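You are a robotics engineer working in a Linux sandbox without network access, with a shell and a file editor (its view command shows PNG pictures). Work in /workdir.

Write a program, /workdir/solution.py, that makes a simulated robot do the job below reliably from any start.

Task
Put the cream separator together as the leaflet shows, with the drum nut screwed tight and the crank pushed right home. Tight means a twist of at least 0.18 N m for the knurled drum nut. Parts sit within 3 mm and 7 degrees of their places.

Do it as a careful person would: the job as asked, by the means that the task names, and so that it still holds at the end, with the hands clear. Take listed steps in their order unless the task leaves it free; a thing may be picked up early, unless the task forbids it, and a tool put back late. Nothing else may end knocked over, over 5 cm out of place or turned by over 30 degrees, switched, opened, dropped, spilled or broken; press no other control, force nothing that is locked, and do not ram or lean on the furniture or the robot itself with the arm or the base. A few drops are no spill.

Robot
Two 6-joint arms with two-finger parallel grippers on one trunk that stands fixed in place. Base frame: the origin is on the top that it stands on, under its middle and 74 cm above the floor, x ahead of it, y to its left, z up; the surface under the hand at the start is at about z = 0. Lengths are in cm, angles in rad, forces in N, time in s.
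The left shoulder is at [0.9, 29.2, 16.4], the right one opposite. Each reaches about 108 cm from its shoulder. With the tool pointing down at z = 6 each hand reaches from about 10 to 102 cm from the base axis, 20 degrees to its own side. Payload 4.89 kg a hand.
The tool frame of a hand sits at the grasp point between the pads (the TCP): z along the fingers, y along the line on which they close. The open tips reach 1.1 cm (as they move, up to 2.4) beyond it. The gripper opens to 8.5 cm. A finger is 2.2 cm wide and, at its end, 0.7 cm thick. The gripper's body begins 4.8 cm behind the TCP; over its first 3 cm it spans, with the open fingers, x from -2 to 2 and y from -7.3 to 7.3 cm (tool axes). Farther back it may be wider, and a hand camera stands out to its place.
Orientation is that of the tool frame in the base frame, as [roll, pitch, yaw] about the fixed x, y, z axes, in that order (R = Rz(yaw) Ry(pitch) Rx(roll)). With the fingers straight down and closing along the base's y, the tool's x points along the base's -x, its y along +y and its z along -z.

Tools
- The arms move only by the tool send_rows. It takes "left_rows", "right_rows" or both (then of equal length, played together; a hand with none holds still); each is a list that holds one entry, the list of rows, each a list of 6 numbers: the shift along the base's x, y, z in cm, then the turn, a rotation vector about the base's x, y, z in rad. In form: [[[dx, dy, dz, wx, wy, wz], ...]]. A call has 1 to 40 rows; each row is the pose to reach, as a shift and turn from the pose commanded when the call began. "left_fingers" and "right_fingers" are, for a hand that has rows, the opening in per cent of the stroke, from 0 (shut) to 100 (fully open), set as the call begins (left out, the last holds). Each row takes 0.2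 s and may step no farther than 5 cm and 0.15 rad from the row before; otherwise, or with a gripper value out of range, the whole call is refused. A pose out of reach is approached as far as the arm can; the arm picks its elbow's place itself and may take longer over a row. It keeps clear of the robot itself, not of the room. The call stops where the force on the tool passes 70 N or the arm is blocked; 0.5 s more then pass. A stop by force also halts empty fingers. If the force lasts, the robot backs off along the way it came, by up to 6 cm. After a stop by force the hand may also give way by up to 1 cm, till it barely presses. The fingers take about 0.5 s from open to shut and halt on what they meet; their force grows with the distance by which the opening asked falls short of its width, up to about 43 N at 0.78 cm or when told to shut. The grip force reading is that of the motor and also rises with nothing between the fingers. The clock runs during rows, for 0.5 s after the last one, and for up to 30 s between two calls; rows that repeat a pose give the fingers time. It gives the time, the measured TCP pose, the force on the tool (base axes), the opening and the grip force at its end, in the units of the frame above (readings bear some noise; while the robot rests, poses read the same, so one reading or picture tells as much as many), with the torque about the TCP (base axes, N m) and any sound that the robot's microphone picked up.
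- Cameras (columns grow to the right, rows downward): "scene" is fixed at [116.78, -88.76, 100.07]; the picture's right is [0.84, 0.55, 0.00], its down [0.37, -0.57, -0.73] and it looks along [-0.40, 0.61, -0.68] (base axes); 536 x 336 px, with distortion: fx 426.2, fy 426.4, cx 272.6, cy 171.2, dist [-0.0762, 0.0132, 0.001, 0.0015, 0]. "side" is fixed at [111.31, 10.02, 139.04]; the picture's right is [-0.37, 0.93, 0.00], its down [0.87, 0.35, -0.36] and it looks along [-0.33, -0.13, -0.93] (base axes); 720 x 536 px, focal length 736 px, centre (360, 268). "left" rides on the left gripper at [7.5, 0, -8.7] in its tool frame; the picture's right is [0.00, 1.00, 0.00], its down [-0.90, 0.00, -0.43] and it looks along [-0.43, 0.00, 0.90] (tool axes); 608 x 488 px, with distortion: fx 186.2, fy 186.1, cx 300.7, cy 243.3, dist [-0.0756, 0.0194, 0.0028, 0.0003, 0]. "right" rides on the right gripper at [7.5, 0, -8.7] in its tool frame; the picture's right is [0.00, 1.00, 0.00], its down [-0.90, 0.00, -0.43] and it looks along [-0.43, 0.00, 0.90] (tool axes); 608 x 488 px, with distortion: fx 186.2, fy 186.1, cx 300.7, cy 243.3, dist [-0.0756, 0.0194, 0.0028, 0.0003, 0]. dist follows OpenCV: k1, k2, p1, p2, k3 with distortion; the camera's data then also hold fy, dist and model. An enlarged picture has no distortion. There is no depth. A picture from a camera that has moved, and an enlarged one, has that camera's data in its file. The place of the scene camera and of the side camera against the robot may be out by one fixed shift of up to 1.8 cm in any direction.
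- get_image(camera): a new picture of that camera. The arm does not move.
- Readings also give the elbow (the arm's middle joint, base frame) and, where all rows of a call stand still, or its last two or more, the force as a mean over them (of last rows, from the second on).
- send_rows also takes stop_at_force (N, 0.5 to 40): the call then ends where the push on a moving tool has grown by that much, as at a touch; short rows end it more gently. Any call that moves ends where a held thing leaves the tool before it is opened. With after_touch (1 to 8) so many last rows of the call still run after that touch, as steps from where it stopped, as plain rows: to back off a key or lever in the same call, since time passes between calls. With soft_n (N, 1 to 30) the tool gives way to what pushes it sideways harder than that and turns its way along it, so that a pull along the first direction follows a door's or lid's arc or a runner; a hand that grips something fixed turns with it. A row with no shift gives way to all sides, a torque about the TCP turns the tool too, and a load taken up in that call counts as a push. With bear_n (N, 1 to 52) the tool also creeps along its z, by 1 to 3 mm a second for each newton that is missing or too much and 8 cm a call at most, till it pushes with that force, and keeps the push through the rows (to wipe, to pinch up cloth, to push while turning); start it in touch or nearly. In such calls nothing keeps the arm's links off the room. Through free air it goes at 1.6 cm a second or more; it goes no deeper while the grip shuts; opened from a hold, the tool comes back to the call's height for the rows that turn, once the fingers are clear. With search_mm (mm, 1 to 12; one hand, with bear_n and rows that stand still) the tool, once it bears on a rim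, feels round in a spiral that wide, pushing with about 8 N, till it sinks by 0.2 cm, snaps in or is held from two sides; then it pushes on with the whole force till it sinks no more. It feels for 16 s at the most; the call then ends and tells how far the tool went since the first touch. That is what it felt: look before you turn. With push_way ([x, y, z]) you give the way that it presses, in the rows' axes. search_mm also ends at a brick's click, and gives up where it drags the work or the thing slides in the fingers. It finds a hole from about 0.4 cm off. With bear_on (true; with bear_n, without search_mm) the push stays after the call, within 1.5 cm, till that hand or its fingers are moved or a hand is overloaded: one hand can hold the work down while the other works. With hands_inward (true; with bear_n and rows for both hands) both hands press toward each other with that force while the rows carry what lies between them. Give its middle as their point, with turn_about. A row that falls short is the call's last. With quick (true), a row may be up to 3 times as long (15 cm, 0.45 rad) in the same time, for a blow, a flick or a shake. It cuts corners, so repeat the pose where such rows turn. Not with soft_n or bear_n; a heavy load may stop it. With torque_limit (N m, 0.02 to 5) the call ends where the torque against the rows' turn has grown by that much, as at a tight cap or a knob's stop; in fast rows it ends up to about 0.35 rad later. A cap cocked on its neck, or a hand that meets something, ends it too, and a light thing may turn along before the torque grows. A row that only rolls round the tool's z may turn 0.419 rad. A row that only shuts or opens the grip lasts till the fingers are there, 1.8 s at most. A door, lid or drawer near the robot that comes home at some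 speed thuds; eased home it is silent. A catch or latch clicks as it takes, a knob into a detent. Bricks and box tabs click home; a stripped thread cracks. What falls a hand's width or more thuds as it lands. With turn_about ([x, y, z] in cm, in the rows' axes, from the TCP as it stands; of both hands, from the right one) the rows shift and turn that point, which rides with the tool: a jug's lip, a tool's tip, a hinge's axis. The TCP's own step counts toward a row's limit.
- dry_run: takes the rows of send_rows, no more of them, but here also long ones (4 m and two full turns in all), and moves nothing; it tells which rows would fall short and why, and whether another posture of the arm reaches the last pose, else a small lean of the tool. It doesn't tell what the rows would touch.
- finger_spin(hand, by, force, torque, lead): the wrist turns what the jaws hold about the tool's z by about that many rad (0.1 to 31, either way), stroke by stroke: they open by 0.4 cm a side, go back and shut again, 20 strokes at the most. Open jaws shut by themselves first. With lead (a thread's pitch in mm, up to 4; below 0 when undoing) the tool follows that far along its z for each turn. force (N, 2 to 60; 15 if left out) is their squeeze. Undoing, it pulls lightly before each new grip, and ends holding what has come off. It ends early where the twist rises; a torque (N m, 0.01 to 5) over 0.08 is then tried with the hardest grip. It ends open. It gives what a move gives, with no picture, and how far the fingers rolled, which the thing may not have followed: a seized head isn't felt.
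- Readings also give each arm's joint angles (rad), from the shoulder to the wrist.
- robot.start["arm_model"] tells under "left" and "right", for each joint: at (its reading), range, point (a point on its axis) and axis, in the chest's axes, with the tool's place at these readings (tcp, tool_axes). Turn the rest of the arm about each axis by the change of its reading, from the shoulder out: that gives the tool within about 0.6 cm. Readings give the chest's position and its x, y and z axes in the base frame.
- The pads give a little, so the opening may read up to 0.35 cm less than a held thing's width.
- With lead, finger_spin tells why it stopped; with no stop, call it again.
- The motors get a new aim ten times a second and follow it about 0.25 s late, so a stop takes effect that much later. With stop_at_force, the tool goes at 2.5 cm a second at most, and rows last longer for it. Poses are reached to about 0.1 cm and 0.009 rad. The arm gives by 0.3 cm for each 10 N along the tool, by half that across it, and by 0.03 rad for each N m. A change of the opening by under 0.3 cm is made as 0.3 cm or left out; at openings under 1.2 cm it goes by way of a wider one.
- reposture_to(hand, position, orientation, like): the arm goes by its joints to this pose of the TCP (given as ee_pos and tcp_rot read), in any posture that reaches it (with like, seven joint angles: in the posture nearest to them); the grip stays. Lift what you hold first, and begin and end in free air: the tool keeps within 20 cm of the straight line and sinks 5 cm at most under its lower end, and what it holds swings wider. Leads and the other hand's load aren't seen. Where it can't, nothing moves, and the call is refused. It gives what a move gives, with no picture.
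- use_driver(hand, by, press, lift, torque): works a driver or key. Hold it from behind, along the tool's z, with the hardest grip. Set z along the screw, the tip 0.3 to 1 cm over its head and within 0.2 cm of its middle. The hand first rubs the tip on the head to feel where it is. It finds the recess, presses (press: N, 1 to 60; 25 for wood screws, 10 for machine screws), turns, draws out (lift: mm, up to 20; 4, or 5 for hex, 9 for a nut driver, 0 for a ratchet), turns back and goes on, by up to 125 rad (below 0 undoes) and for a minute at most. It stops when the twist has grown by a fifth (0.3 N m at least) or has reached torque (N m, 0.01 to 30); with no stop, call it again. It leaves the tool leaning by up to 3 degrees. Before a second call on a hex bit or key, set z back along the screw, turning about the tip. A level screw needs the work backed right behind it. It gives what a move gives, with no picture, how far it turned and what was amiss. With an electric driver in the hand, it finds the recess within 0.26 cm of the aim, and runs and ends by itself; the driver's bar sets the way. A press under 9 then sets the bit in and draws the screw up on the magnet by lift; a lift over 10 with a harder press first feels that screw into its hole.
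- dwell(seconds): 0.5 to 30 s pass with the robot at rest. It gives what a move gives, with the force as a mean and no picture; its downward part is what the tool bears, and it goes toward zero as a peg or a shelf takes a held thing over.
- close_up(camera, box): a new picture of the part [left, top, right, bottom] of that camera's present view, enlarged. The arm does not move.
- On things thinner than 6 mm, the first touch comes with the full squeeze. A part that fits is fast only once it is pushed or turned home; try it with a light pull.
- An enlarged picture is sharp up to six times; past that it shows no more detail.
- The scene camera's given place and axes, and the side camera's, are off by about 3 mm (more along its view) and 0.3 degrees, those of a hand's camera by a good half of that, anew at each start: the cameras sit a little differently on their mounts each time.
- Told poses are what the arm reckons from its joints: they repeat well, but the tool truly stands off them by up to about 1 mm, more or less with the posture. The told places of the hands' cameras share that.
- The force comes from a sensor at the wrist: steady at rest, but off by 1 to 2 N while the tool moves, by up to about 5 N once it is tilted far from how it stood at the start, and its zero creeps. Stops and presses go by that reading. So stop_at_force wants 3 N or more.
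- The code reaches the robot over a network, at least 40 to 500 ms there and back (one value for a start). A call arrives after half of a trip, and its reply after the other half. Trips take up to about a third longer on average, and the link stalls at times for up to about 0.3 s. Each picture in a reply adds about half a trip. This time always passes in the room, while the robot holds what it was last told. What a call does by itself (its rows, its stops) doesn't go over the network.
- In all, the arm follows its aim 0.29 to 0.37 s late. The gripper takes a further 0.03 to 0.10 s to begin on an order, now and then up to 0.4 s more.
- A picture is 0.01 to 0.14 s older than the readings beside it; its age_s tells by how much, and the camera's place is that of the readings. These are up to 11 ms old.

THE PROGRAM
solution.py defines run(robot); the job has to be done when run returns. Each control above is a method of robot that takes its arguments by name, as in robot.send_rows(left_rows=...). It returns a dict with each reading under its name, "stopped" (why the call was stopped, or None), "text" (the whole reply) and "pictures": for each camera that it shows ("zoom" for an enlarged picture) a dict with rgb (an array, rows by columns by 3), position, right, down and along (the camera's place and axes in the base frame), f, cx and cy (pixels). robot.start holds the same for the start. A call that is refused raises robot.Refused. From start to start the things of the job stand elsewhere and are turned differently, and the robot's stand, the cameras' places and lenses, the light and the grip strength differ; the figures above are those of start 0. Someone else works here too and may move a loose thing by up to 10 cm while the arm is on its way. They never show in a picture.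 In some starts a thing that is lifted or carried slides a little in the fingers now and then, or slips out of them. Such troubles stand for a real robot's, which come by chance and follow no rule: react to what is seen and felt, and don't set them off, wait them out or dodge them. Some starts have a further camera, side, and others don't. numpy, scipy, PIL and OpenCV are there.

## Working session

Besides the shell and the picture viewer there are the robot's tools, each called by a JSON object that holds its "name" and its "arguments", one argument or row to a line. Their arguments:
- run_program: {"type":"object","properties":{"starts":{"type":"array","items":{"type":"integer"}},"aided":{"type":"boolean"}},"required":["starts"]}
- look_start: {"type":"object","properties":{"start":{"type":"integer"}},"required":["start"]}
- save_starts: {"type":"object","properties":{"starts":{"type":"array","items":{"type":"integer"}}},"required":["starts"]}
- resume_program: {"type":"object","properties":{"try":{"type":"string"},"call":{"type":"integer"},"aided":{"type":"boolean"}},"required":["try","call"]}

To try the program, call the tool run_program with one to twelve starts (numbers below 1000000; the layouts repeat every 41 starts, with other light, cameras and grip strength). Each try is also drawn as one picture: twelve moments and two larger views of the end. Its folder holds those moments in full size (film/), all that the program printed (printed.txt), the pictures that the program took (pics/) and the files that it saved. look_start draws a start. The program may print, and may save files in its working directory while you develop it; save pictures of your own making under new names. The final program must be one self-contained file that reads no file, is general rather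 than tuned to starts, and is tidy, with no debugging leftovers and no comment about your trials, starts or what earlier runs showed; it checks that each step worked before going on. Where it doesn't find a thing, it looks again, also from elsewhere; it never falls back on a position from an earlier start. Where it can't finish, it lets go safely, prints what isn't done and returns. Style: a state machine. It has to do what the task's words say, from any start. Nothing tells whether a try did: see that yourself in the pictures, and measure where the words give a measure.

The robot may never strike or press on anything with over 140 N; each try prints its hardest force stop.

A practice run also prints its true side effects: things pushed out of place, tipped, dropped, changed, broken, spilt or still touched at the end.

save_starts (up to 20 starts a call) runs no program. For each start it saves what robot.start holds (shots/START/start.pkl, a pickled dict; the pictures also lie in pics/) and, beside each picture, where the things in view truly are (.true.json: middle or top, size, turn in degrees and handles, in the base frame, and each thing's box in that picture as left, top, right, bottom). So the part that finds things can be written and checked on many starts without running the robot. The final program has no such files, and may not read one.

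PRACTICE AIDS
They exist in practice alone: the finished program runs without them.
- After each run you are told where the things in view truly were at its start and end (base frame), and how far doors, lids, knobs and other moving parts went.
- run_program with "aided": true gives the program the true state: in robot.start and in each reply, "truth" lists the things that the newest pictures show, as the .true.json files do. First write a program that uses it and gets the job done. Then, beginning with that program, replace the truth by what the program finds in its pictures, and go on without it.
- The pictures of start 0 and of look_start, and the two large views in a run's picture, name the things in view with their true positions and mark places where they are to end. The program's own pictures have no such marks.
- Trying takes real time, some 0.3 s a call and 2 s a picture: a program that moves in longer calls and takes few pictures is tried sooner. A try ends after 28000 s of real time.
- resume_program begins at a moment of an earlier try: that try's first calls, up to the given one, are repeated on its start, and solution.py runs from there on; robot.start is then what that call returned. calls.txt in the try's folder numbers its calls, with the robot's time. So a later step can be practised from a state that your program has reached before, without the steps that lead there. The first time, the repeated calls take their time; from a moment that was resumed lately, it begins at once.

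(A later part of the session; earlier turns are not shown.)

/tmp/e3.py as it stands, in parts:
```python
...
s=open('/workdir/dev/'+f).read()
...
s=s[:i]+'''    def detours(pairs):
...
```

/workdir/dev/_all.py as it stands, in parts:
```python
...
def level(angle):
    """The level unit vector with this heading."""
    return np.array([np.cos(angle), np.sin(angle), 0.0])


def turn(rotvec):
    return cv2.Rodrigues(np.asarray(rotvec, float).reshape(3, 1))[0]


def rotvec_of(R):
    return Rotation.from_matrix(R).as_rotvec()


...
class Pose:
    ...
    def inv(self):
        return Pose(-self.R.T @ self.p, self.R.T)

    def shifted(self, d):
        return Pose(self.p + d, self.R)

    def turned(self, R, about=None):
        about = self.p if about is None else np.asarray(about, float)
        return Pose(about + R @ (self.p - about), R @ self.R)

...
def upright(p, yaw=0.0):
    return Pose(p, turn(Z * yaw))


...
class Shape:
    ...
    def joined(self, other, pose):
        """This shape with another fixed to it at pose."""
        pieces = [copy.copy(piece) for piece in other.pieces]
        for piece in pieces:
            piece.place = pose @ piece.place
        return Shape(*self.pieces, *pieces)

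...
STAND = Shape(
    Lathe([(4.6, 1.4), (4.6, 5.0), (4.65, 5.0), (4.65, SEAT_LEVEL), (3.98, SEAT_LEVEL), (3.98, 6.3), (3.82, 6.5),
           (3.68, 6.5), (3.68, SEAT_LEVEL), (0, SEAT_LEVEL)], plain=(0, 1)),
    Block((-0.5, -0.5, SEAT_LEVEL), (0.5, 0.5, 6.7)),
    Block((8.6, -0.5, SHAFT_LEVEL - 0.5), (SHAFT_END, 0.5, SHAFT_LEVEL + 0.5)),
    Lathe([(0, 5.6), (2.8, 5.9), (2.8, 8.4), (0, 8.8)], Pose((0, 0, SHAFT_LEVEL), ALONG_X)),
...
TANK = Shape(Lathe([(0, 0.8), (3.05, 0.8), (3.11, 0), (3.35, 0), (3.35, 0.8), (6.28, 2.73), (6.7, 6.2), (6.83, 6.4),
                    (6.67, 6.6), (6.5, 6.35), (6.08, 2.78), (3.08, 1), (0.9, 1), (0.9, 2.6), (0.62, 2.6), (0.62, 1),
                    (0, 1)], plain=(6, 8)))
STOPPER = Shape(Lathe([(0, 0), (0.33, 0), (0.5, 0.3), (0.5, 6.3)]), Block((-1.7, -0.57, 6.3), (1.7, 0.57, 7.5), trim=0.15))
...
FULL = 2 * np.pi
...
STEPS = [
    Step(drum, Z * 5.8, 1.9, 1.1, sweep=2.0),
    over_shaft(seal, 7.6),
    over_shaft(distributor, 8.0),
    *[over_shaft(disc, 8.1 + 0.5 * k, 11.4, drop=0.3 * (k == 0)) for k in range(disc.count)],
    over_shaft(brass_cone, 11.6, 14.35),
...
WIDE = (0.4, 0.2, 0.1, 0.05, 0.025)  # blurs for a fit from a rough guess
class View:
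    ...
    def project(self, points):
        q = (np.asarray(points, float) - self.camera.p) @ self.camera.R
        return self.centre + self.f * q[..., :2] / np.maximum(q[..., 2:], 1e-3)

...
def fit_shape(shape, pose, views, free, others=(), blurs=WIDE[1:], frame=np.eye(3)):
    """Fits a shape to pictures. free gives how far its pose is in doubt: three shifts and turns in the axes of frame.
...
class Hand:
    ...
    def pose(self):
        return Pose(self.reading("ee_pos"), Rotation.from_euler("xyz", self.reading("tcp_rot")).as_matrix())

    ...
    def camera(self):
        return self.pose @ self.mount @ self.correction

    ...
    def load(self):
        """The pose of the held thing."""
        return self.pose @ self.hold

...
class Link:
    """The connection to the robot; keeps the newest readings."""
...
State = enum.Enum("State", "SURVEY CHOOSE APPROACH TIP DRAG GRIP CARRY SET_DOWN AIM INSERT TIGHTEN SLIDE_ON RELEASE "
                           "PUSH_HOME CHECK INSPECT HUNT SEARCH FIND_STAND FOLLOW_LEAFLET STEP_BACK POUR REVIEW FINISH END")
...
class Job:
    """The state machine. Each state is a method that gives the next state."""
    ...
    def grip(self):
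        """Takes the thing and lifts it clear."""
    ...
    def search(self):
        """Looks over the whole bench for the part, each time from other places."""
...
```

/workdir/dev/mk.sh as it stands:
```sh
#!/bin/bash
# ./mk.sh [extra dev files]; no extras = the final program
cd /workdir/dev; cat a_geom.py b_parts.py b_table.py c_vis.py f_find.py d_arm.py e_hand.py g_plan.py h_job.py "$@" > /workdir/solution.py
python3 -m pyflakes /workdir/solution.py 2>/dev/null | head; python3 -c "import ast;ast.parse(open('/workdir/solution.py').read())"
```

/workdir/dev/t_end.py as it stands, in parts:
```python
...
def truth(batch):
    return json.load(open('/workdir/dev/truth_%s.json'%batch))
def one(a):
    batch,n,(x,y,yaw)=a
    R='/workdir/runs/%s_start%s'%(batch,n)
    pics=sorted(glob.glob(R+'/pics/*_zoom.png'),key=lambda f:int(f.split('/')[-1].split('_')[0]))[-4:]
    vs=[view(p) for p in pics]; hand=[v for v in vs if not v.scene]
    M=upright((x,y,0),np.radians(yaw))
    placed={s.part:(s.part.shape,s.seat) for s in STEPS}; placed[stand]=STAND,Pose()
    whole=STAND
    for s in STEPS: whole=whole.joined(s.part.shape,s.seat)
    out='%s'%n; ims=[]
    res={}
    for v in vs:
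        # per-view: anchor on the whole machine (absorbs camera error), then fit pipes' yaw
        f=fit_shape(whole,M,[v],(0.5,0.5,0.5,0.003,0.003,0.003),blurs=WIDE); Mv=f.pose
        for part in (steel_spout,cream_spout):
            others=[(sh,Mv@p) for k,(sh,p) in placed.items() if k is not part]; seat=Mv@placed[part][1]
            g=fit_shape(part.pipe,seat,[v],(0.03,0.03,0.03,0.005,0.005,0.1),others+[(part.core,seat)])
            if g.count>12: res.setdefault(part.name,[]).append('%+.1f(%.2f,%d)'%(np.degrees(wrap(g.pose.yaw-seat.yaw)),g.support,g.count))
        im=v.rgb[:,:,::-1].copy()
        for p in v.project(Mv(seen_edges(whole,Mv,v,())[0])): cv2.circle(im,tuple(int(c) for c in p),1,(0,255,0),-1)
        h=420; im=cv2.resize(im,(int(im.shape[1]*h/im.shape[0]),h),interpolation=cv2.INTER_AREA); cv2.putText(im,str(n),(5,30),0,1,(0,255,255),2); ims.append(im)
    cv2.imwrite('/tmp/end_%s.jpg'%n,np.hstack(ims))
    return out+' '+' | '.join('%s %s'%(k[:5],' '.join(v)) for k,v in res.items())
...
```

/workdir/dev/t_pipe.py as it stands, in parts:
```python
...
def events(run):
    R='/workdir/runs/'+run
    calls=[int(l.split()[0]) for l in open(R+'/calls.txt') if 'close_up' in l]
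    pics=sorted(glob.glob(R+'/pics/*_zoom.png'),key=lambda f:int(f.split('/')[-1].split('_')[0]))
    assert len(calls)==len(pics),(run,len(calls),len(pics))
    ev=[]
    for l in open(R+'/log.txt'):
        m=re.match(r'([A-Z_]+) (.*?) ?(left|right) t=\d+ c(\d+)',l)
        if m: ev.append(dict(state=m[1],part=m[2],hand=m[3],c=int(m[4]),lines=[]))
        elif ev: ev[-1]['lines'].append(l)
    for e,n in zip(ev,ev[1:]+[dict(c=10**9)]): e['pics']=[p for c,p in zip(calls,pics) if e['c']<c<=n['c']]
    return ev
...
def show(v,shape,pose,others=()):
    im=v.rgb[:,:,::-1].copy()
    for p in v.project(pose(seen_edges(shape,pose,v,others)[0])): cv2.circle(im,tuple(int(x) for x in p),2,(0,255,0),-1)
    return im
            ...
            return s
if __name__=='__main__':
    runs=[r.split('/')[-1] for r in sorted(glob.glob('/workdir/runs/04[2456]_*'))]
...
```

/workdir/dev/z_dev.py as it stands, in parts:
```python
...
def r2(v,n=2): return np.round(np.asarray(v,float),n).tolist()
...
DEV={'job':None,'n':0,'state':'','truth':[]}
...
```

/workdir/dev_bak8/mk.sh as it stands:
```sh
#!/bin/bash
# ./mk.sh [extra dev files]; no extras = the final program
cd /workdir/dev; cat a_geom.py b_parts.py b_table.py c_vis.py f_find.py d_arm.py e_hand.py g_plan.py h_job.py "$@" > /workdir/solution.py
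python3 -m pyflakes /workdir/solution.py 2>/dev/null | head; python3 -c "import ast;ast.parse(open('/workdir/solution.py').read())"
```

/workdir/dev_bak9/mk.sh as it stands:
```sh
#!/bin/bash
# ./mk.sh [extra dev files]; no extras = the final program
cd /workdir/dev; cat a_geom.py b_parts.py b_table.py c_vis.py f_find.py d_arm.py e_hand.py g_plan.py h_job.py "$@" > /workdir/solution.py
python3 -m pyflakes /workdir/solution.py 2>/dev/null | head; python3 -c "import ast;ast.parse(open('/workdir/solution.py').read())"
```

```bash
cd /workdir/dev; cat > t_aim.py <<'E'
import glob,json,re,numpy as np
for r in sorted(glob.glob('/workdir/runs/04[456]_start*')):
    n=int(r.split('start')[1]); fs=glob.glob('/workdir/shots/%d/pics/*.true.json'%(n%41))
    st=[t for f in fs for t in json.load(open(f))['things'] if t['name']=='separator stand']
    if not st: continue
    yaw=np.radians(st[0]['yaw']); R=np.array([[np.cos(yaw),-np.sin(yaw)],[np.sin(yaw),np.cos(yaw)]]); ax=np.array(st[0]['centre'][:2])-R[:,0]*2.28
    state=None; s=''; got=0; hand=''
    for l in open(r+'/log.txt'):
        m=re.match(r'([A-Z_]+) (.*?) ?(left|right) t=',l)
        if m: state=m[1]+' '+m[2]; first=True; hand=m[3]; continue
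        if state=='AIM crank' and got==0 and 'fit machine' in l:
            m=re.search(r's([\d.]+) n(\d+) d\[(.*?)\] -> \[(.*?)\] y(-?\d+)',l); d=np.array(eval(m[3])); p=np.array(eval(m[4])); got=1
            s+='%s %-5s s%s n%3s prior %s fit %s z %+.2f dyaw %+d'%(r[-11:],hand,m[1],m[2],np.array2string(R.T@(p[:2]-d[:2]-ax),formatter={'float':lambda v:'%+.2f'%v}),np.array2string(R.T@(p[:2]-ax),formatter={'float':lambda v:'%+.2f'%v}),p[2],(int(m[5])-st[0]['yaw']+180)%360-180)
        if state=='INSERT crank' and got in(1,2) and ' load ' in l:
            m=re.search(r'w([\d.]+) .* load \[(.*?)\]',l); p=np.array(eval(m[2])); q=R.T@(p[:2]-ax)
            s+=' | w%.0f %s x%.2f y%+.2f z%.2f'%(float(m[1]),'SEARCH' if 'search' in l else 'creep',q[0],q[1],p[2]); got+=1
    if s: print(s)
E
python3 t_aim.py
```

```text
044_start43 left  s0.40 n512 prior [+0.06 +0.41] fit [-0.30 -0.06] z -0.22 dyaw +0 | w1 creep x9.51 y-0.13 z7.27
044_start45 left  s0.38 n595 prior [+0.23 -0.43] fit [+0.41 -0.09] z -0.10 dyaw +1 | w2 creep x10.21 y+0.01 z7.43
044_start47 left  s0.44 n543 prior [+0.05 -0.16] fit [-0.01 +0.15] z -0.06 dyaw -1 | w2 creep x9.75 y+0.05 z7.45
044_start49 right s0.41 n186 prior [+0.10 +0.12] fit [-0.23 +0.05] z -0.03 dyaw +0 | w2 creep x9.66 y+0.04 z7.48
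044_start52 right s0.54 n129 prior [+0.32 -0.18] fit [+0.04 +0.01] z +0.00 dyaw +0 | w2 creep x9.84 y+0.01 z7.50 | w2 creep x10.04 y+0.00 z7.46
044_start54 left  s0.37 n570 prior [+0.02 -0.17] fit [+0.08 +0.01] z -0.07 dyaw +0 | w2 creep x10.83 y-0.03 z7.42 | w2 SEARCH x8.77 y+0.10 z7.41
044_start55 left  s0.39 n607 prior [+0.00 -0.15] fit [-0.07 -0.05] z -0.09 dyaw +1 | w2 creep x9.67 y+0.05 z7.38
044_start56 right s0.37 n612 prior [-0.19 +0.07] fit [+0.08 +0.07] z -0.05 dyaw +0 | w2 creep x9.79 y-0.02 z7.42
044_start60 left  s0.37 n625 prior [+0.06 -0.20] fit [+0.20 +0.07] z -0.09 dyaw +0 | w2 creep x10.81 y+0.05 z7.40 | w2 SEARCH x8.73 y+1.12 z7.41
044_start63 right s0.28 n372 prior [-0.07 +0.08] fit [-0.29 -0.40] z +0.04 dyaw +0 | w1 creep x10.88 y-0.38 z7.49 | w1 SEARCH x8.87 y-0.35 z7.46
045_start64 left  s0.29 n315 prior [-0.09 -0.19] fit [-0.18 -0.23] z -0.00 dyaw +0 | w1 creep x9.64 y-0.22 z7.46
045_start65 left  s0.34 n610 prior [+0.00 -0.12] fit [+0.06 -0.12] z -0.04 dyaw +0 | w2 creep x9.81 y-0.05 z7.49
045_start67 left  s0.48 n 50 prior [-0.26 +0.01] fit [-0.26 +0.23] z -0.02 dyaw -1 | w2 creep x10.80 y-0.27 z7.45 | w2 SEARCH x8.51 y+0.05 z7.38
045_start68 right s0.35 n302 prior [-0.11 +0.02] fit [-0.00 +0.01] z +0.04 dyaw +0 | w1 creep x9.75 y+0.09 z7.51
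045_start71 left  s0.50 n130 prior [-0.10 -0.05] fit [-0.35 -0.17] z +0.06 dyaw +0 | w2 creep x10.54 y-0.11 z7.49 | w2 SEARCH x8.52 y-0.17 z7.46
045_start73 left  s0.38 n608 prior [+0.16 +0.12] fit [+0.18 +0.10] z -0.10 dyaw +0 | w2 creep x10.04 y+0.08 z7.51
045_start74 left  s0.40 n600 prior [+0.08 -0.04] fit [+0.21 -0.05] z -0.04 dyaw -1 | w2 creep x10.89 y-0.15 z7.40 | w2 SEARCH x8.83 y+0.86 z7.37
045_start76 left  s0.29 n184 prior [-0.04 +0.17] fit [-0.15 +0.15] z +0.17 dyaw +0 | w2 creep x10.99 y+0.19 z7.66 | w2 SEARCH x8.76 y+0.05 z7.43
045_start77 right s0.28 n319 prior [-0.20 +0.32] fit [-0.12 -0.04] z -0.05 dyaw +0 | w1 creep x10.96 y+0.05 z7.40 | w1 SEARCH x8.68 y-0.15 z7.46
046_start78 right s0.45 n185 prior [+0.01 +0.01] fit [+0.02 -0.02] z -0.14 dyaw +0 | w2 creep x9.83 y-0.03 z7.39
046_start79 left  s0.32 n543 prior [-0.55 -0.21] fit [-0.68 -0.29] z -0.11 dyaw +2 | w2 creep x9.09 y+0.05 z7.46
046_start80 left  s0.43 n531 prior [+0.03 -0.05] fit [+0.22 -0.10] z -0.04 dyaw +0 | w2 creep x10.01 y-0.11 z7.44
046_start82 right s0.56 n131 prior [-0.03 +0.16] fit [+0.13 +0.04] z -0.02 dyaw +0 | w2 creep x9.84 y+0.08 z7.43
046_start83 left  s0.40 n501 prior [+0.02 +0.14] fit [-0.11 +0.05] z -0.10 dyaw +0 | w1 creep x10.75 y+0.02 z7.36 | w1 SEARCH x8.77 y-0.01 z7.30
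046_start85 left  s0.36 n305 prior [-0.00 +0.09] fit [-0.28 -0.01] z -0.00 dyaw -1 | w1 creep x10.81 y-0.12 z7.54 | w1 SEARCH x8.69 y-0.10 z7.57
046_start87 left  s0.31 n567 prior [-0.04 -0.09] fit [-0.00 -0.22] z -0.04 dyaw +0 | w2 creep x9.83 y-0.17 z7.45
046_start89 left  s0.38 n614 prior [-0.04 -0.09] fit [+0.01 -0.12] z -0.05 dyaw +1 | w2 creep x10.83 y-0.02 z7.50 | w2 SEARCH x8.69 y+0.56 z7.55
046_start91 left  s0.41 n502 prior [+0.07 -0.03] fit [+0.10 -0.09] z +0.01 dyaw +0 | w1 creep x11.11 y-0.10 z7.48 | w1 SEARCH x8.91 y-0.21 z7.37
046_start93 right s0.49 n167 prior [+0.05 +0.10] fit [-0.00 +0.09] z -0.03 dyaw +0 | w2 creep x9.79 y-0.00 z7.43
```

```bash
cd /workdir/dev; cat > t_end2.py <<'E'
from t_pipe import *
import sys
def one(a):
    batch,n,(x,y,yaw)=a
    R='/workdir/runs/%s_start%s'%(batch,n)
    pics=sorted(glob.glob(R+'/pics/*_zoom.png'),key=lambda f:int(f.split('/')[-1].split('_')[0]))[-4:]
    vs=[v for v in map(view,pics) if not v.scene]
    M=upright((x,y,0),np.radians(yaw)); seat={s.part:M@s.seat for s in STEPS}
    # line each camera up on the tank, then fit the stopper freely
    for v in vs:
        f=fit_shape(TANK,seat[tank],[v],(0.5,0.5,0.3,0,0,0),[(STOPPER,seat[stopper])],blurs=WIDE); v.camera=v.camera.shifted(seat[tank].p-f.pose.p)
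    best=None
    for a in [None]+list(np.arange(6)*FULL/6):
        p=seat[stopper] if a is None else seat[stopper].turned(turn(0.07*level(a)),seat[stopper](Z*0.8))
        f=fit_shape(STOPPER,p,vs,(0.1,0.1,0.1,0.1,0.1,0.1),[(TANK,seat[tank])],blurs=(0.25,0.12,0.06))
        if best is None or f.support>best.support: best=f
    f=best; rel=seat[stopper].inv()@f.pose
    ims=[]
    for v in vs:
        im=show(v,STOPPER,f.pose,[(TANK,seat[tank])]); c=v.project([f.pose(Z*4.5)])[0].astype(int); im=np.pad(im,((150,150),(150,150),(0,0)))[c[1]+20:c[1]+280,c[0]+20:c[0]+280]; ims.append(im)
    im=np.hstack(ims); cv2.putText(im,str(n),(5,25),0,.8,(0,255,255),2); cv2.imwrite('/tmp/st_%s.jpg'%n,im)
    return '%s s%.2f n%d foot %s handle %s tilt %.1f turn %.1f total %.1f'%(n,f.support,f.count,rel.p.round(2),(rel(Z*6.9)-Z*6.9).round(2),np.degrees(rel.tilt),np.degrees(rotvec_of(rel.R)[2]),np.degrees(np.linalg.norm(rotvec_of(rel.R))))
if __name__=='__main__':
    b=sys.argv[1]
    for s in Pool(2).imap(one,[(b,n,v) for n,v in json.load(open('truth_%s.json'%b)).items()]): print(s,flush=True)
E
python3 t_end2.py 047; python3 ut.py /tmp/q.png 2 0.8 /tmp/st_86.jpg /tmp/st_88.jpg /tmp/st_92.jpg /tmp/st_96.jpg /tmp/st_97.jpg /tmp/st_94.jpg
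```

```text
40 s0.00 n0 foot [0. 0. 0.] handle [ 0.  0. -0.] tilt 0.0 turn 0.0 total 0.0
84 s0.59 n211 foot [-0.01 -0.03 -0.11] handle [-0.03 -0.   -0.11] tilt 0.2 turn 0.2 total 0.3
86 s0.56 n233 foot [-0.   -0.08 -0.03] handle [-0.04  0.56 -0.06] tilt 5.4 turn -0.3 total 5.4
88 s0.62 n238 foot [-0.07 -0.02 -0.07] handle [ 0.53  0.27 -0.1 ] tilt 5.5 turn -5.8 total 8.0
90 s0.57 n228 foot [-0.04  0.   -0.04] handle [-0.02  0.02 -0.04] tilt 0.2 turn -0.2 total 0.3
92 s0.52 n169 foot [0.02 0.01 0.03] handle [0.02 0.42 0.01] tilt 3.4 turn -0.0 total 3.4
94 s0.57 n251 foot [-0.05 -0.07 -0.14] handle [ 0.02 -0.02 -0.14] tilt 0.8 turn 1.9 total 2.0
95 s0.55 n249 foot [ 0.02  0.04 -0.09] handle [ 0.05  0.02 -0.09] tilt 0.3 turn 1.5 total 1.5
96 s0.56 n248 foot [-0.02  0.01 -0.06] handle [-0.06 -0.02 -0.06] tilt 0.4 turn -0.0 total 0.4
97 s0.63 n260 foot [ 0.02  0.01 -0.04] handle [-0.01  0.01 -0.04] tilt 0.2 turn -2.0 total 2.0
```

View /tmp/q.png

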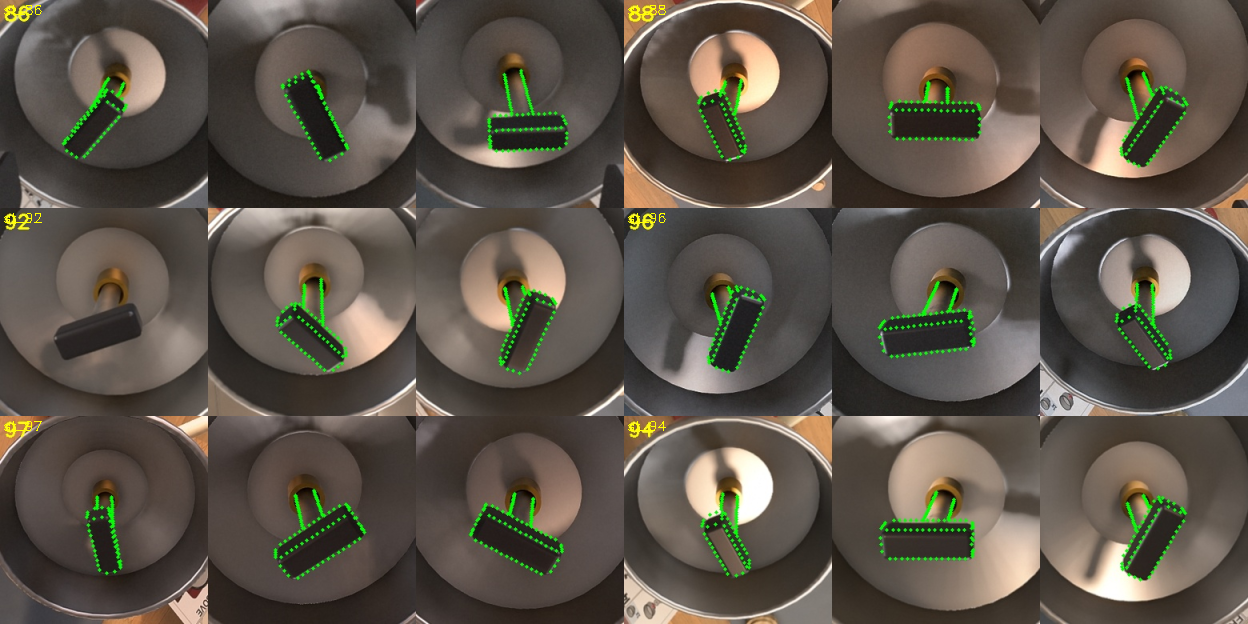

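```bash
cd /workdir/dev; cat y_skip.py; cat z_dev.py | cut -c1-260; grep -n "^def eased" -A16 *.py | grep -v "^_all\|^e[0-9]" | cut -d- -f3- | head -20
```

```text
_survey=Job.survey
def survey(self):
    s=_survey(self); self.done=SKIP; return s
Job.survey=survey


# ---- development logging (not part of the final program)
import time, pickle
def r2(v,n=2): return np.round(np.asarray(v,float),n).tolist()
def ps(P): return '%s y%.0f t%.1f'%(r2(P.p),np.degrees(P.yaw),np.degrees(P.tilt))
NAMES={'stand':'separator stand','seal':'drum seal','distributor':'milk distributor','hood':'drum hood','float':'milk float','stopper':'milk stopper','crank':'separator crank'}
PARTS=list(dict.fromkeys(s.part for s in STEPS))
SHAPES={id(p.shape):p.name for p in PARTS+FIXTURES+[stand]}
DEV={'job':None,'n':0,'state':'','truth':[]}
_fit=fit_shape
def fit_shape(shape,pose,views,free,others=(),*a,**k):
    f=_fit(shape,pose,views,free,others,*a,**k); show(f,shape,pose,views,others); return f
def show(f,shape,pose,views,others):
    if views and not isinstance(views[0],TopView) and not DEV.get('quiet'):
        name=SHAPES.get(id(shape),'machine'); m=f.pose(shape.middle)
        T=sorted([t for t in DEV['truth'] if t['name']==NAMES.get(name,name)],key=lambda t:np.linalg.norm(m-t['centre']))
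        print('      fit %s s%.2f n%d d%s -> %s'%(name,f.support,f.count,r2(f.pose.p-pose.p),ps(f.pose)),('err %s t%s'%(r2(m-T[0]['centre']),T[0]['tilt']) if T else ''),'#%d'%DEV['n'])
        v=views[-1]; im=v.rgb[:,:,::-1].copy(); pts,_=seen_edges(shape,f.pose,v,others)
        for u,w in v.project(f.pose(pts)):
            if abs(u)<5000 and abs(w)<5000: cv2.circle(im,(int(u*16),int(w*16)),14,(0,255,0),-1,cv2.LINE_AA,4)
        cv2.imwrite('o%03d_%s_%s.jpg'%(DEV['n'],DEV['state'],name.replace(' ','_')),im,[1,80]); DEV['n']+=1
_anew=fit_anew
def fit_anew(shape,pose,views,free,others=(),frame=np.eye(3)):
    q=DEV.get('quiet'); DEV['quiet']=True; f=_anew(shape,pose,views,free,others,frame); DEV['quiet']=q
    show(f,shape,pose,views,others); return f
_call=Link.call
def call(self,control,**a):
    r=_call(self,control,**a); DEV['calls']=DEV.get('calls',0)+1
    if r.get('truth'): DEV['truth']=r['truth']
    job=DEV['job']; h=job.hand
    opts={k:(r2(v) if not isinstance(v,str) else v) for k,v in a.items() if not k.endswith('_rows') and k not in('hand','push_way')}
    notes=[l[:230] for l in r['text'].split('\n') if not l.startswith(('clock','left_','right_','chest','stops so far','Nothing in')) and 'joints allow' not in l and 'changed by as much as was asked' not in l and l.strip()]
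    if control!='close_up' and (notes or r['stopped'] or set(opts)-{'left_fingers','right_fingers'} or opts):
        print('    c%d %s %s -> %s w%.2f F%s T%s'%(DEV['calls'],control.replace('send_rows',''),str(opts).replace("'",''),r2(h.pose.p),h.opening,r2(h.force,1),r2(h.reading('torque'))),('load '+ps(h.load)) if h.held else '',' | '.join(notes))
    return r
Link.call=call
def logged(name):
    f=getattr(Job,name)
    def g(self):
        DEV['job']=self; DEV['state']=name; t=time.process_time()
        print('%s %s %s t=%.0f c%d'%(name.upper(),self.step.part.name if self.todo else '',self.hand.side,self.link.last['clock'],DEV.get('calls',0)),flush=True)
        s=f(self)
        if name=='survey' and self.machine:
            for h in self.hands: print('   calib',h.side,r2(h.correction.p),r2(np.degrees(rotvec_of(h.correction.R))))
            print('   '+'; '.join('%s %s %.2f'%(t.part.name,ps(t.pose),t.support) for t in [self.machine]+self.fixtures+self.loose),'missing',[p.name for p in self.missing()])
            pickle.dump([(t.part.name,t.pose.p,t.pose.R,t.support) for t in [self.machine]+self.fixtures+self.loose],open('found.pkl','wb'))
        if name=='search': print('   '+'; '.join('%s %s %.2f'%(t.part.name,ps(t.pose),t.support) for t in self.loose if t.part is self.step.part),'missing',[p.name for p in self.missing()])
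        if name in('choose','approach','carry') and self.plan: print('      plan',self.hand.side,'cost %.2f lean %.0f'%(self.plan.cost,np.degrees(lean_of(self.plan.tool))),r2(self.plan.tool.p),'j',r2(self.plan.joints,1),'cpu %.1f'%(time.process_time()-t))
        return s
    setattr(Job,name,g)
for s_ in State:
    if s_ is not State.END: logged(s_.name.lower())

_onlook=Onlooker.look
def onlook(self,point,machine,blinds,others=()):
    DEV['quiet']=True; t=time.process_time()
    v=_onlook(self,point,machine,blinds,others); DEV['quiet']=False
    s=_fit(machine.shape,machine.pose,v,np.zeros(6),others,(0.04,)) if v else Fit(None)
    print('      onlook',len(v),None if self.error is None else r2(self.error),'s%.2f n%d cpu%.1f'%(s.support,s.count,time.process_time()-t))
    return v
Onlooker.look=onlook

import sys
_run=run
def run(robot):
    sys.stdout=open('log.txt','w',buffering=1)
    try: _run(robot)
    except Exception:
        import traceback; print('crash',traceback.format_exc()[-500:].replace('\n',' | '))
    finally: sys.stdout=sys.__stdout__; print(''.join(l for l in open('log.txt') if l[0].islower() or l.startswith(('Not in','The '))) [-700:])

def raw_view(v): return dict(jpg=cv2.imencode('.png',v.rgb)[1],p=v.camera.p,R=v.camera.R,f=v.f,centre=v.centre,blind=[(b.p,b.R) for _,b in v.blinds[:1]])
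def raw_things(ts): return [(t.part.name,t.pose.p,t.pose.R,t.support) for t in ts]
def truth_of(part,m):
    T=sorted([t for t in DEV['truth'] if t['name']==NAMES.get(part.name,part.name)],key=lambda t:np.linalg.norm(m-t['centre']))
    return ('err %s t%s'%(r2(m-T[0]['centre'],1),T[0]['tilt'])) if T else ''
_locate=locate
def locate(part,sights,area,known):
    DEV['quiet']=True; t=time.process_time(); n=DEV['loc']=DEV.get('loc',0)+1
    pickle.dump(dict(part=part.name,sights=[[raw_view(v) for v in s] for s in sights],area=area,known=raw_things(known),done=len(STEPS)-len(DEV['job'].todo),truth=DEV['truth']),open('loc%02d.pkl'%n,'wb'))
    r=_locate(part,sights,area,known); DEV['quiet']=False
    print('      locate L%d %s cpu%.0f:'%(n,part.name,time.process_time()-t),'; '.join('%s %.2f %s'%(ps(x.pose),x.support,truth_of(part,x.middle)) for x in r[:3]))
    return r
_recheck=Job.recheck
def recheck(self,sights):
    DEV['quiet']=True; before={t:t.pose for t in self.loose}; _recheck(self,sights); DEV['quiet']=False
    ch=['%s %s'%(t.part.name,'gone %.2f'%t.support if t not in self.loose else 'moved %s %.2f'%(r2(t.pose.p-P.p),t.support)) for t,P in before.items() if t not in self.loose or t.pose is not P]
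    if ch: print('      recheck','; '.join(ch))
Job.recheck=recheck
_retry=Job.retry
def retry(self,why,*a):
    if 'left the' in why: print('      LOST at',r2(self.spot,1),'stand',r2(self.machine.pose.p[:2],1))
    return _retry(self,why,*a)
Job.retry=retry

e_hand.py:146:def eased(path, step, turn_step=0.13):
    """Poses for rows along a path, with short rows at both ends."""
    lengths = [max(np.linalg.norm(b.p - a.p) / step, np.linalg.norm(rotvec_of(b.R @ a.R.T)) / turn_step, 1e-6)
               for a, b in zip(path, path[1:])]
    marks = np.r_[0, np.cumsum(lengths)]
    for count in range(1, 400):
        speeds = np.minimum(np.minimum(np.arange(count) + 1, count - np.arange(count)) * 0.34, 1)
        if speeds.sum() >= marks[-1]:
            break
    poses = []
    for mark in np.cumsum(speeds) / speeds.sum() * marks[-1]:
        i = min(np.searchsorted(marks, mark), len(lengths)) - 1
        poses.append(path[i].toward(path[i + 1], (mark - marks[i]) / lengths[i]))
    return poses


class Link:
```

```bash
cd /workdir/dev; cp -r /workdir/dev /workdir/dev_bak10; cat > y_crank.py <<'E'

STACK=STAND
for s_ in STEPS[:-1]: STACK=STACK.joined(s_.part.shape,s_.seat)
_survey=Job.survey
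def survey(self):
    s=_survey(self); self.todo=STEPS[-1:]; return s
Job.survey=survey
_space=Job.space
def space(self,hand=None,without=None):
    if not self.machine or len(self.todo)>1: return _space(self,hand,without)
    shape=self.machine.shape; self.machine.shape=STACK
    try: return _space(self,hand,without)
    finally: self.machine.shape=shape
Job.space=space
_ps=plan_seating
def plan_seating(space,grip,*a,**k):
    return _ps(space,grip,*a,**k) if grip.width<1.5 or DEV['job'].tries>4 else None
Job.review=lambda self: State.FINISH
TRIES=8
_call2=Link.call
def call2(self,control,**a):
    r=_call2(self,control,**a)
    if control=='send_rows' and DEV['state'] in('insert','slide_on','release','push_home') or (control=='send_rows' and DEV['state']=='carry'):
        T=self.robot.get_image(camera='scene').get('truth',[]); job=DEV['job']; q=job.machine.pose.inv()@job.hand.pose
        print('        T c%d rows %d tool %s'%(DEV['calls'],len(a[job.hand.side+'_rows'][0]),r2(q.p)),'F',r2(job.machine.pose.R.T@job.hand.force,1),'; '.join('%s %s y%s t%s'%(t['name'][-5:],t['centre'],t['yaw'],t['tilt']) for t in T if t['name'] in('separator stand','separator crank')))
    return r
Link.call=call2
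E
./mk.sh z_dev.py y_crank.py
```

```text
(no output)
```

{"name": "run_program", "arguments": {
  "starts": [88,47,6,43,63,64,77,85],
  "aided": true
}}

```text
start 88: the program ran to its end; ended at 363 s after 131 calls; force stops 0; side effects: none; picture: runs/048_start88/film.png
truly, at the start (base frame, cm): separator stand middle [60.5, 2.7, 5.2], turned 96.0 degrees; drum bottom middle [44.4, -43.6, 5.7], turned 90.0 degrees; drum seal middle [44.4, -35.2, 1.9], turned 90.0 degrees; milk distributor middle [37.1, -29.7, 2.3], turned -17.0 degrees; cone disc middle [69.6, -43.6, 2.5], turned 90.0 degrees; cone disc middle [69.6, -35.2, 2.5], turned 90.0 degrees; cone disc middle [69.6, -26.8, 2.5], turned 90.0 degrees; cone disc middle [69.2, -12.8, 1.4], turned 89.0 degrees; cone disc middle [61.3, -47.5, 1.6], turned -40.0 degrees; cone disc middle [61.2, -35.2, 2.5], turned 90.0 degrees; cone disc middle [61.2, -26.8, 2.5], turned 90.0 degrees; brass cone middle [61.2, -18.4, 2.8], turned 90.0 degrees; drum hood middle [44.1, -2.4, 3.2], turned -70.0 degrees; milk float middle [53.2, -39.0, 1.8], turned 143.0 degrees; milk stopper middle [55.2, -29.3, 1.4], turned -26.0 degrees; separator crank middle [52.9, -18.5, 1.8], turned 90.0 degrees
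truly, at the end (base frame, cm): separator stand middle [60.5, 2.7, 5.2], turned 96.0 degrees; drum bottom middle [44.4, -43.6, 5.7], turned 90.0 degrees; drum seal middle [44.4, -35.2, 1.9], turned 90.0 degrees; milk distributor middle [37.1, -29.7, 2.3], turned -17.0 degrees; cone disc middle [69.6, -43.6, 2.5], turned 90.0 degrees; cone disc middle [69.6, -35.2, 2.5], turned 90.0 degrees; cone disc middle [69.6, -26.8, 2.5], turned 90.0 degrees; cone disc middle [69.2, -12.8, 1.4], turned 89.0 degrees; cone disc middle [61.3, -47.5, 1.6], turned -40.0 degrees; cone disc middle [61.2, -35.2, 2.5], turned 90.0 degrees; cone disc middle [61.2, -26.8, 2.5], turned 90.0 degrees; brass cone middle [61.2, -18.4, 2.8], turned 90.0 degrees; drum hood middle [44.1, -2.4, 3.2], turned -70.0 degrees; milk float middle [53.2, -39.0, 1.8], turned 143.0 degrees; milk stopper middle [55.2, -29.3, 1.4], turned -26.0 degrees; separator crank middle [59.6, 12.4, 4.9], turned 96.0 degrees
The separator is put together.

start 47: the program ran to its end; ended at 383 s after 129 calls; force stops 0; side effects: none; picture: runs/048_start47/film.png
truly, at the start (base frame, cm): separator stand middle [60.5, 2.7, 5.2], turned 96.0 degrees; drum bottom middle [44.4, -43.6, 5.7], turned 90.0 degrees; drum seal middle [44.4, -35.2, 1.9], turned 90.0 degrees; milk distributor middle [37.1, -29.7, 2.3], turned -17.0 degrees; cone disc middle [69.6, -43.6, 2.5], turned 90.0 degrees; cone disc middle [69.6, -35.2, 2.5], turned 90.0 degrees; cone disc middle [69.6, -26.8, 2.5], turned 90.0 degrees; cone disc middle [69.2, -12.9, 1.4], turned 89.0 degrees; cone disc middle [61.3, -47.5, 1.6], turned -40.0 degrees; cone disc middle [61.2, -35.2, 2.5], turned 90.0 degrees; cone disc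 middle [61.2, -26.8, 2.5], turned 90.0 degrees; brass cone middle [61.2, -18.4, 2.8], turned 90.0 degrees; drum hood middle [44.1, -2.5, 3.2], turned -70.0 degrees; milk float middle [53.2, -39.0, 1.8], turned 143.0 degrees; milk stopper middle [55.2, -29.3, 1.4], turned -27.0 degrees; separator crank middle [52.9, -18.5, 1.8], turned 90.0 degrees
truly, at the end (base frame, cm): separator stand middle [60.5, 2.7, 5.2], turned 95.0 degrees; drum bottom middle [44.4, -43.6, 5.7], turned 90.0 degrees; drum seal middle [44.4, -35.2, 1.9], turned 90.0 degrees; milk distributor middle [37.1, -29.7, 2.3], turned -17.0 degrees; cone disc middle [69.6, -43.6, 2.5], turned 90.0 degrees; cone disc middle [69.6, -35.2, 2.5], turned 90.0 degrees; cone disc middle [69.6, -26.8, 2.5], turned 90.0 degrees; cone disc middle [69.2, -12.9, 1.4], turned 89.0 degrees; cone disc middle [61.3, -47.5, 1.6], turned -40.0 degrees; cone disc middle [61.2, -35.2, 2.5], turned 90.0 degrees; cone disc middle [61.2, -26.8, 2.5], turned 90.0 degrees; brass cone middle [61.2, -18.4, 2.8], turned 90.0 degrees; drum hood middle [44.1, -2.5, 3.2], turned -70.0 degrees; milk float middle [53.2, -39.0, 1.8], turned 143.0 degrees; milk stopper middle [55.2, -29.3, 1.4], turned -27.0 degrees; separator crank middle [59.6, 12.4, 4.9], turned 95.0 degrees
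The separator is put together.

start 6: the program ran to its end; ended at 417 s after 131 calls; force stops 0; side effects: none; picture: runs/048_start6/film.png
truly, at the start (base frame, cm): separator stand middle [60.5, 2.7, 5.2], turned 96.0 degrees; drum bottom middle [44.4, -43.6, 5.7], turned 90.0 degrees; drum seal middle [44.4, -35.2, 1.9], turned 90.0 degrees; milk distributor middle [37.1, -29.7, 2.3], turned -17.0 degrees; cone disc middle [69.6, -43.6, 2.5], turned 90.0 degrees; cone disc middle [69.6, -35.2, 2.5], turned 90.0 degrees; cone disc middle [69.6, -26.8, 2.5], turned 90.0 degrees; cone disc middle [69.2, -12.9, 1.4], turned 89.0 degrees; cone disc middle [61.3, -47.5, 1.6], turned -40.0 degrees; cone disc middle [61.2, -35.2, 2.5], turned 90.0 degrees; cone disc middle [61.2, -26.8, 2.5], turned 90.0 degrees; brass cone middle [61.2, -18.4, 2.8], turned 90.0 degrees; drum hood middle [44.1, -2.5, 3.2], turned -70.0 degrees; milk float middle [53.2, -39.0, 1.8], turned 143.0 degrees; milk stopper middle [55.2, -29.3, 1.4], turned -27.0 degrees; separator crank middle [52.9, -18.5, 1.8], turned 90.0 degrees
truly, at the end (base frame, cm): separator stand middle [60.5, 2.7, 5.2], turned 96.0 degrees; drum bottom middle [44.4, -43.6, 5.7], turned 90.0 degrees; drum seal middle [44.4, -35.2, 1.9], turned 90.0 degrees; milk distributor middle [37.1, -29.7, 2.3], turned -17.0 degrees; cone disc middle [69.6, -43.6, 2.5], turned 90.0 degrees; cone disc middle [69.6, -35.2, 2.5], turned 90.0 degrees; cone disc middle [69.6, -26.8, 2.5], turned 90.0 degrees; cone disc middle [69.2, -12.9, 1.4], turned 89.0 degrees; cone disc middle [61.3, -47.5, 1.6], turned -40.0 degrees; cone disc middle [61.2, -35.2, 2.5], turned 90.0 degrees; cone disc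 middle [61.2, -26.8, 2.5], turned 90.0 degrees; brass cone middle [61.2, -18.4, 2.8], turned 90.0 degrees; drum hood middle [44.1, -2.5, 3.2], turned -70.0 degrees; milk float middle [53.2, -39.0, 1.8], turned 143.0 degrees; milk stopper middle [55.2, -29.3, 1.4], turned -27.0 degrees; separator crank middle [59.5, 12.4, 4.9], turned 96.0 degrees
The separator is put together.

start 43: the program ran to its end; ended at 308 s after 121 calls; force stops 0; side effects: none; picture: runs/048_start43/film.png
truly, at the start (base frame, cm): separator stand middle [59.7, 10.9, 5.2], turned 10.0 degrees; drum bottom middle [44.4, -28.6, 5.7], turned 90.0 degrees; drum seal middle [44.4, -20.2, 1.9], turned 90.0 degrees; milk distributor middle [44.4, -11.8, 3.1], turned 90.0 degrees; cone disc middle [69.6, -28.6, 2.5], turned 90.0 degrees; cone disc middle [69.6, -20.2, 2.5], turned 90.0 degrees; cone disc middle [69.6, -11.8, 2.5], turned 90.0 degrees; cone disc middle [61.2, -3.5, 2.5], turned 105.0 degrees; cone disc middle [61.2, -28.6, 2.5], turned 90.0 degrees; cone disc middle [61.2, -20.2, 2.5], turned 90.0 degrees; cone disc middle [61.2, -11.8, 2.5], turned 90.0 degrees; brass cone middle [69.1, 23.5, 1.1], turned 30.0 degrees; drum hood middle [44.4, -3.4, 4.0], turned 90.0 degrees; milk float middle [53.7, -19.7, 1.8], turned 147.0 degrees; milk stopper middle [54.6, -13.2, 1.4], turned -53.0 degrees; separator crank middle [52.9, -3.5, 1.8], turned 90.0 degrees
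truly, at the end (base frame, cm): separator stand middle [59.6, 10.8, 5.2], turned 9.0 degrees; drum bottom middle [44.4, -28.6, 5.7], turned 90.0 degrees; drum seal middle [44.4, -20.2, 1.9], turned 90.0 degrees; milk distributor middle [44.4, -11.8, 3.1], turned 90.0 degrees; cone disc middle [69.6, -28.6, 2.5], turned 90.0 degrees; cone disc middle [69.6, -20.2, 2.5], turned 90.0 degrees; cone disc middle [69.6, -11.8, 2.5], turned 90.0 degrees; cone disc middle [61.2, -3.5, 2.5], turned 105.0 degrees; cone disc middle [61.2, -28.6, 2.5], turned 90.0 degrees; cone disc middle [61.2, -20.2, 2.5], turned 90.0 degrees; cone disc middle [61.2, -11.8, 2.5], turned 90.0 degrees; brass cone middle [69.1, 23.5, 1.1], turned 30.0 degrees; drum hood middle [44.4, -3.4, 4.0], turned 90.0 degrees; milk float middle [53.7, -19.7, 1.8], turned 147.0 degrees; milk stopper middle [54.6, -13.2, 1.4], turned -53.0 degrees; separator crank middle [69.2, 12.4, 4.9], turned 9.0 degrees
The separator is put together.

start 63: the program ran to its end; ended at 486 s after 129 calls; force stops 0; side effects: none; picture: runs/048_start63/film.png
truly, at the start (base frame, cm): separator stand middle [48.6, 6.1, 5.2], turned 174.0 degrees; drum bottom middle [38.3, -41.1, 5.7], turned 135.0 degrees; drum seal middle [39.4, -30.2, 1.9], turned 90.0 degrees; milk distributor middle [39.4, -21.8, 3.1], turned 90.0 degrees; cone disc middle [64.7, -42.3, 1.6], turned -4.0 degrees; cone disc middle [68.2, -30.0, 1.6], turned 138.0 degrees; cone disc middle [64.6, -21.8, 2.5], turned 90.0 degrees; cone disc middle [63.2, -7.5, 1.3], turned 92.0 degrees; cone disc middle [51.4, -42.3, 1.6], turned -55.0 degrees; cone disc middle [56.2, -30.2, 2.5], turned 90.0 degrees; cone disc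 middle [56.2, -21.8, 2.5], turned 90.0 degrees; brass cone middle [63.6, -0.1, 1.1], turned 54.0 degrees; drum hood middle [39.4, -13.4, 4.0], turned 90.0 degrees; milk float middle [47.4, -28.0, 1.8], turned 165.0 degrees; milk stopper middle [47.8, -21.8, 4.6], turned 90.0 degrees; separator crank middle [47.9, -13.5, 1.8], turned 90.0 degrees
truly, at the end (base frame, cm): separator stand middle [48.6, 6.1, 5.2], turned 174.0 degrees; drum bottom middle [38.3, -41.1, 5.7], turned 135.0 degrees; drum seal middle [39.4, -30.2, 1.9], turned 90.0 degrees; milk distributor middle [39.4, -21.8, 3.1], turned 90.0 degrees; cone disc middle [64.7, -42.3, 1.6], turned -4.0 degrees; cone disc middle [68.2, -30.0, 1.6], turned 138.0 degrees; cone disc middle [64.6, -21.8, 2.5], turned 90.0 degrees; cone disc middle [63.2, -7.5, 1.3], turned 92.0 degrees; cone disc middle [51.4, -42.3, 1.6], turned -55.0 degrees; cone disc middle [56.2, -30.2, 2.5], turned 90.0 degrees; cone disc middle [56.2, -21.8, 2.5], turned 90.0 degrees; brass cone middle [63.6, -0.1, 1.1], turned 54.0 degrees; drum hood middle [39.4, -13.4, 4.0], turned 90.0 degrees; milk float middle [47.4, -28.0, 1.8], turned 165.0 degrees; milk stopper middle [47.8, -21.8, 4.6], turned 90.0 degrees; separator crank middle [38.9, 7.1, 4.9], turned 174.0 degrees
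The separator is put together.

start 64: the program ran to its end; ended at 462 s after 129 calls; force stops 0; side effects: none; picture: runs/048_start64/film.png
truly, at the start (base frame, cm): separator stand middle [53.5, 10.0, 5.2], turned 32.0 degrees; drum bottom middle [32.0, -26.5, 4.9], turned 155.0 degrees; drum seal middle [44.4, -25.2, 1.9], turned 90.0 degrees; milk distributor middle [44.4, -16.8, 3.1], turned 90.0 degrees; cone disc middle [67.4, -36.6, 1.6], turned 7.0 degrees; cone disc middle [69.6, -25.2, 2.5], turned 90.0 degrees; cone disc middle [69.6, -16.8, 2.5], turned 90.0 degrees; cone disc middle [69.8, -1.7, 1.2], turned 117.0 degrees; cone disc middle [57.5, -36.2, 1.6], turned 97.0 degrees; cone disc middle [61.2, -25.2, 2.5], turned 90.0 degrees; cone disc middle [61.2, -16.8, 2.5], turned 90.0 degrees; brass cone middle [61.2, -8.4, 2.8], turned 90.0 degrees; drum hood middle [44.4, -8.4, 4.0], turned 90.0 degrees; milk float middle [52.8, -25.2, 1.8], turned 90.0 degrees; milk stopper middle [52.8, -16.8, 4.6], turned 90.0 degrees; separator crank middle [52.9, -8.5, 1.8], turned 90.0 degrees
truly, at the end (base frame, cm): separator stand middle [53.5, 10.0, 5.2], turned 32.0 degrees; drum bottom middle [32.0, -26.5, 4.9], turned 155.0 degrees; drum seal middle [44.4, -25.2, 1.9], turned 90.0 degrees; milk distributor middle [44.4, -16.8, 3.1], turned 90.0 degrees; cone disc middle [67.4, -36.6, 1.6], turned 8.0 degrees; cone disc middle [69.6, -25.2, 2.5], turned 90.0 degrees; cone disc middle [69.6, -16.8, 2.5], turned 90.0 degrees; cone disc middle [69.8, -1.7, 1.2], turned 117.0 degrees; cone disc middle [57.5, -36.2, 1.6], turned 97.0 degrees; cone disc middle [61.2, -25.2, 2.5], turned 90.0 degrees; cone disc middle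 [61.2, -16.8, 2.5], turned 90.0 degrees; brass cone middle [61.2, -8.4, 2.8], turned 90.0 degrees; drum hood middle [44.4, -8.4, 4.0], turned 90.0 degrees; milk float middle [52.8, -25.2, 1.8], turned 90.0 degrees; milk stopper middle [52.8, -16.8, 4.6], turned 90.0 degrees; separator crank middle [61.7, 15.1, 4.9], turned 32.0 degrees
The separator is put together.

start 77: the program ran to its end; ended at 235 s after 88 calls; force stops 0; side effects: none; picture: runs/048_start77/film.png
truly, at the start (base frame, cm): separator stand middle [60.1, 15.5, 5.2], turned -121.0 degrees; drum bottom middle [47.0, -32.0, 5.7], turned -176.0 degrees; drum seal middle [44.8, -20.7, 1.9], turned 88.0 degrees; milk distributor middle [45.1, -12.3, 3.1], turned 88.0 degrees; cone disc middle [74.4, -33.8, 1.3], turned 62.0 degrees; cone disc middle [70.0, -21.6, 2.5], turned 88.0 degrees; cone disc middle [70.3, -13.2, 2.5], turned 88.0 degrees; cone disc middle [70.6, -4.8, 2.5], turned 88.0 degrees; cone disc middle [61.3, -29.7, 2.5], turned 88.0 degrees; cone disc middle [61.6, -21.3, 2.5], turned 88.0 degrees; cone disc middle [61.9, -12.9, 2.5], turned 88.0 degrees; brass cone middle [62.2, -4.5, 2.8], turned 88.0 degrees; drum hood middle [43.4, 6.4, 3.2], turned 88.0 degrees; milk float middle [55.0, -23.2, 1.8], turned -79.0 degrees; milk stopper middle [53.5, -12.6, 4.6], turned 88.0 degrees; separator crank middle [53.9, -4.3, 1.8], turned 88.0 degrees
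truly, at the end (base frame, cm): separator stand middle [60.0, 15.5, 5.2], turned -122.0 degrees; drum bottom middle [47.0, -32.0, 5.7], turned -176.0 degrees; drum seal middle [44.8, -20.7, 1.9], turned 88.0 degrees; milk distributor middle [45.1, -12.3, 3.1], turned 88.0 degrees; cone disc middle [74.4, -33.8, 1.3], turned 62.0 degrees; cone disc middle [70.0, -21.6, 2.5], turned 88.0 degrees; cone disc middle [70.3, -13.2, 2.5], turned 88.0 degrees; cone disc middle [70.6, -4.8, 2.5], turned 88.0 degrees; cone disc middle [61.3, -29.7, 2.5], turned 88.0 degrees; cone disc middle [61.6, -21.3, 2.5], turned 88.0 degrees; cone disc middle [61.9, -12.9, 2.5], turned 88.0 degrees; brass cone middle [62.2, -4.5, 2.8], turned 88.0 degrees; drum hood middle [43.4, 6.4, 3.2], turned 88.0 degrees; milk float middle [55.0, -23.2, 1.8], turned -79.0 degrees; milk stopper middle [53.5, -12.6, 4.6], turned 88.0 degrees; separator crank middle [54.9, 7.2, 4.9], turned -122.0 degrees
The separator is put together.

start 85: the program ran to its end; ended at 837 s after 194 calls; force stops 1, the hardest at 75 N; side effects: none; picture: runs/048_start85/film.png
truly, at the start (base frame, cm): separator stand middle [52.4, 9.5, 5.2], turned 25.0 degrees; drum bottom middle [36.1, -38.6, 5.7], turned 91.0 degrees; drum seal middle [35.9, -30.3, 1.9], turned 91.0 degrees; milk distributor middle [27.0, -32.8, 2.3], turned 176.0 degrees; cone disc middle [63.0, -42.2, 1.6], turned -164.0 degrees; cone disc middle [61.1, -29.6, 2.5], turned 91.0 degrees; cone disc middle [60.9, -21.2, 2.5], turned 91.0 degrees; cone disc middle [60.7, -12.8, 2.5], turned 91.0 degrees; cone disc middle [52.9, -43.8, 1.3], turned 42.0 degrees; cone disc middle [52.7, -29.8, 2.5], turned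 91.0 degrees; cone disc middle [52.5, -21.4, 2.5], turned 91.0 degrees; brass cone middle [52.3, -9.3, 1.9], turned 86.0 degrees; drum hood middle [35.4, 4.0, 3.2], turned -95.0 degrees; milk float middle [43.6, -32.1, 1.8], turned 179.0 degrees; milk stopper middle [44.1, -21.6, 4.6], turned 91.0 degrees; separator crank middle [44.0, -13.3, 1.8], turned 91.0 degrees
truly, at the end (base frame, cm): separator stand middle [52.4, 9.6, 5.2], turned 26.0 degrees; drum bottom middle [36.1, -38.7, 5.7], turned 91.0 degrees; drum seal middle [35.9, -30.3, 1.9], turned 91.0 degrees; milk distributor middle [27.0, -32.8, 2.3], turned 176.0 degrees; cone disc middle [63.0, -42.2, 1.6], turned -164.0 degrees; cone disc middle [61.1, -29.6, 2.5], turned 91.0 degrees; cone disc middle [60.9, -21.2, 2.5], turned 91.0 degrees; cone disc middle [60.7, -12.8, 2.5], turned 91.0 degrees; cone disc middle [52.9, -43.9, 1.3], turned 42.0 degrees; cone disc middle [52.7, -29.8, 2.5], turned 91.0 degrees; cone disc middle [52.5, -21.4, 2.5], turned 91.0 degrees; brass cone middle [52.3, -9.3, 1.9], turned 86.0 degrees; drum hood middle [35.4, 4.0, 3.2], turned -95.0 degrees; milk float middle [43.6, -32.1, 1.8], turned 179.0 degrees; milk stopper middle [44.1, -21.7, 4.6], turned 90.0 degrees; separator crank middle [61.2, 13.8, 4.9], turned 26.0 degrees
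The separator is put together.
```

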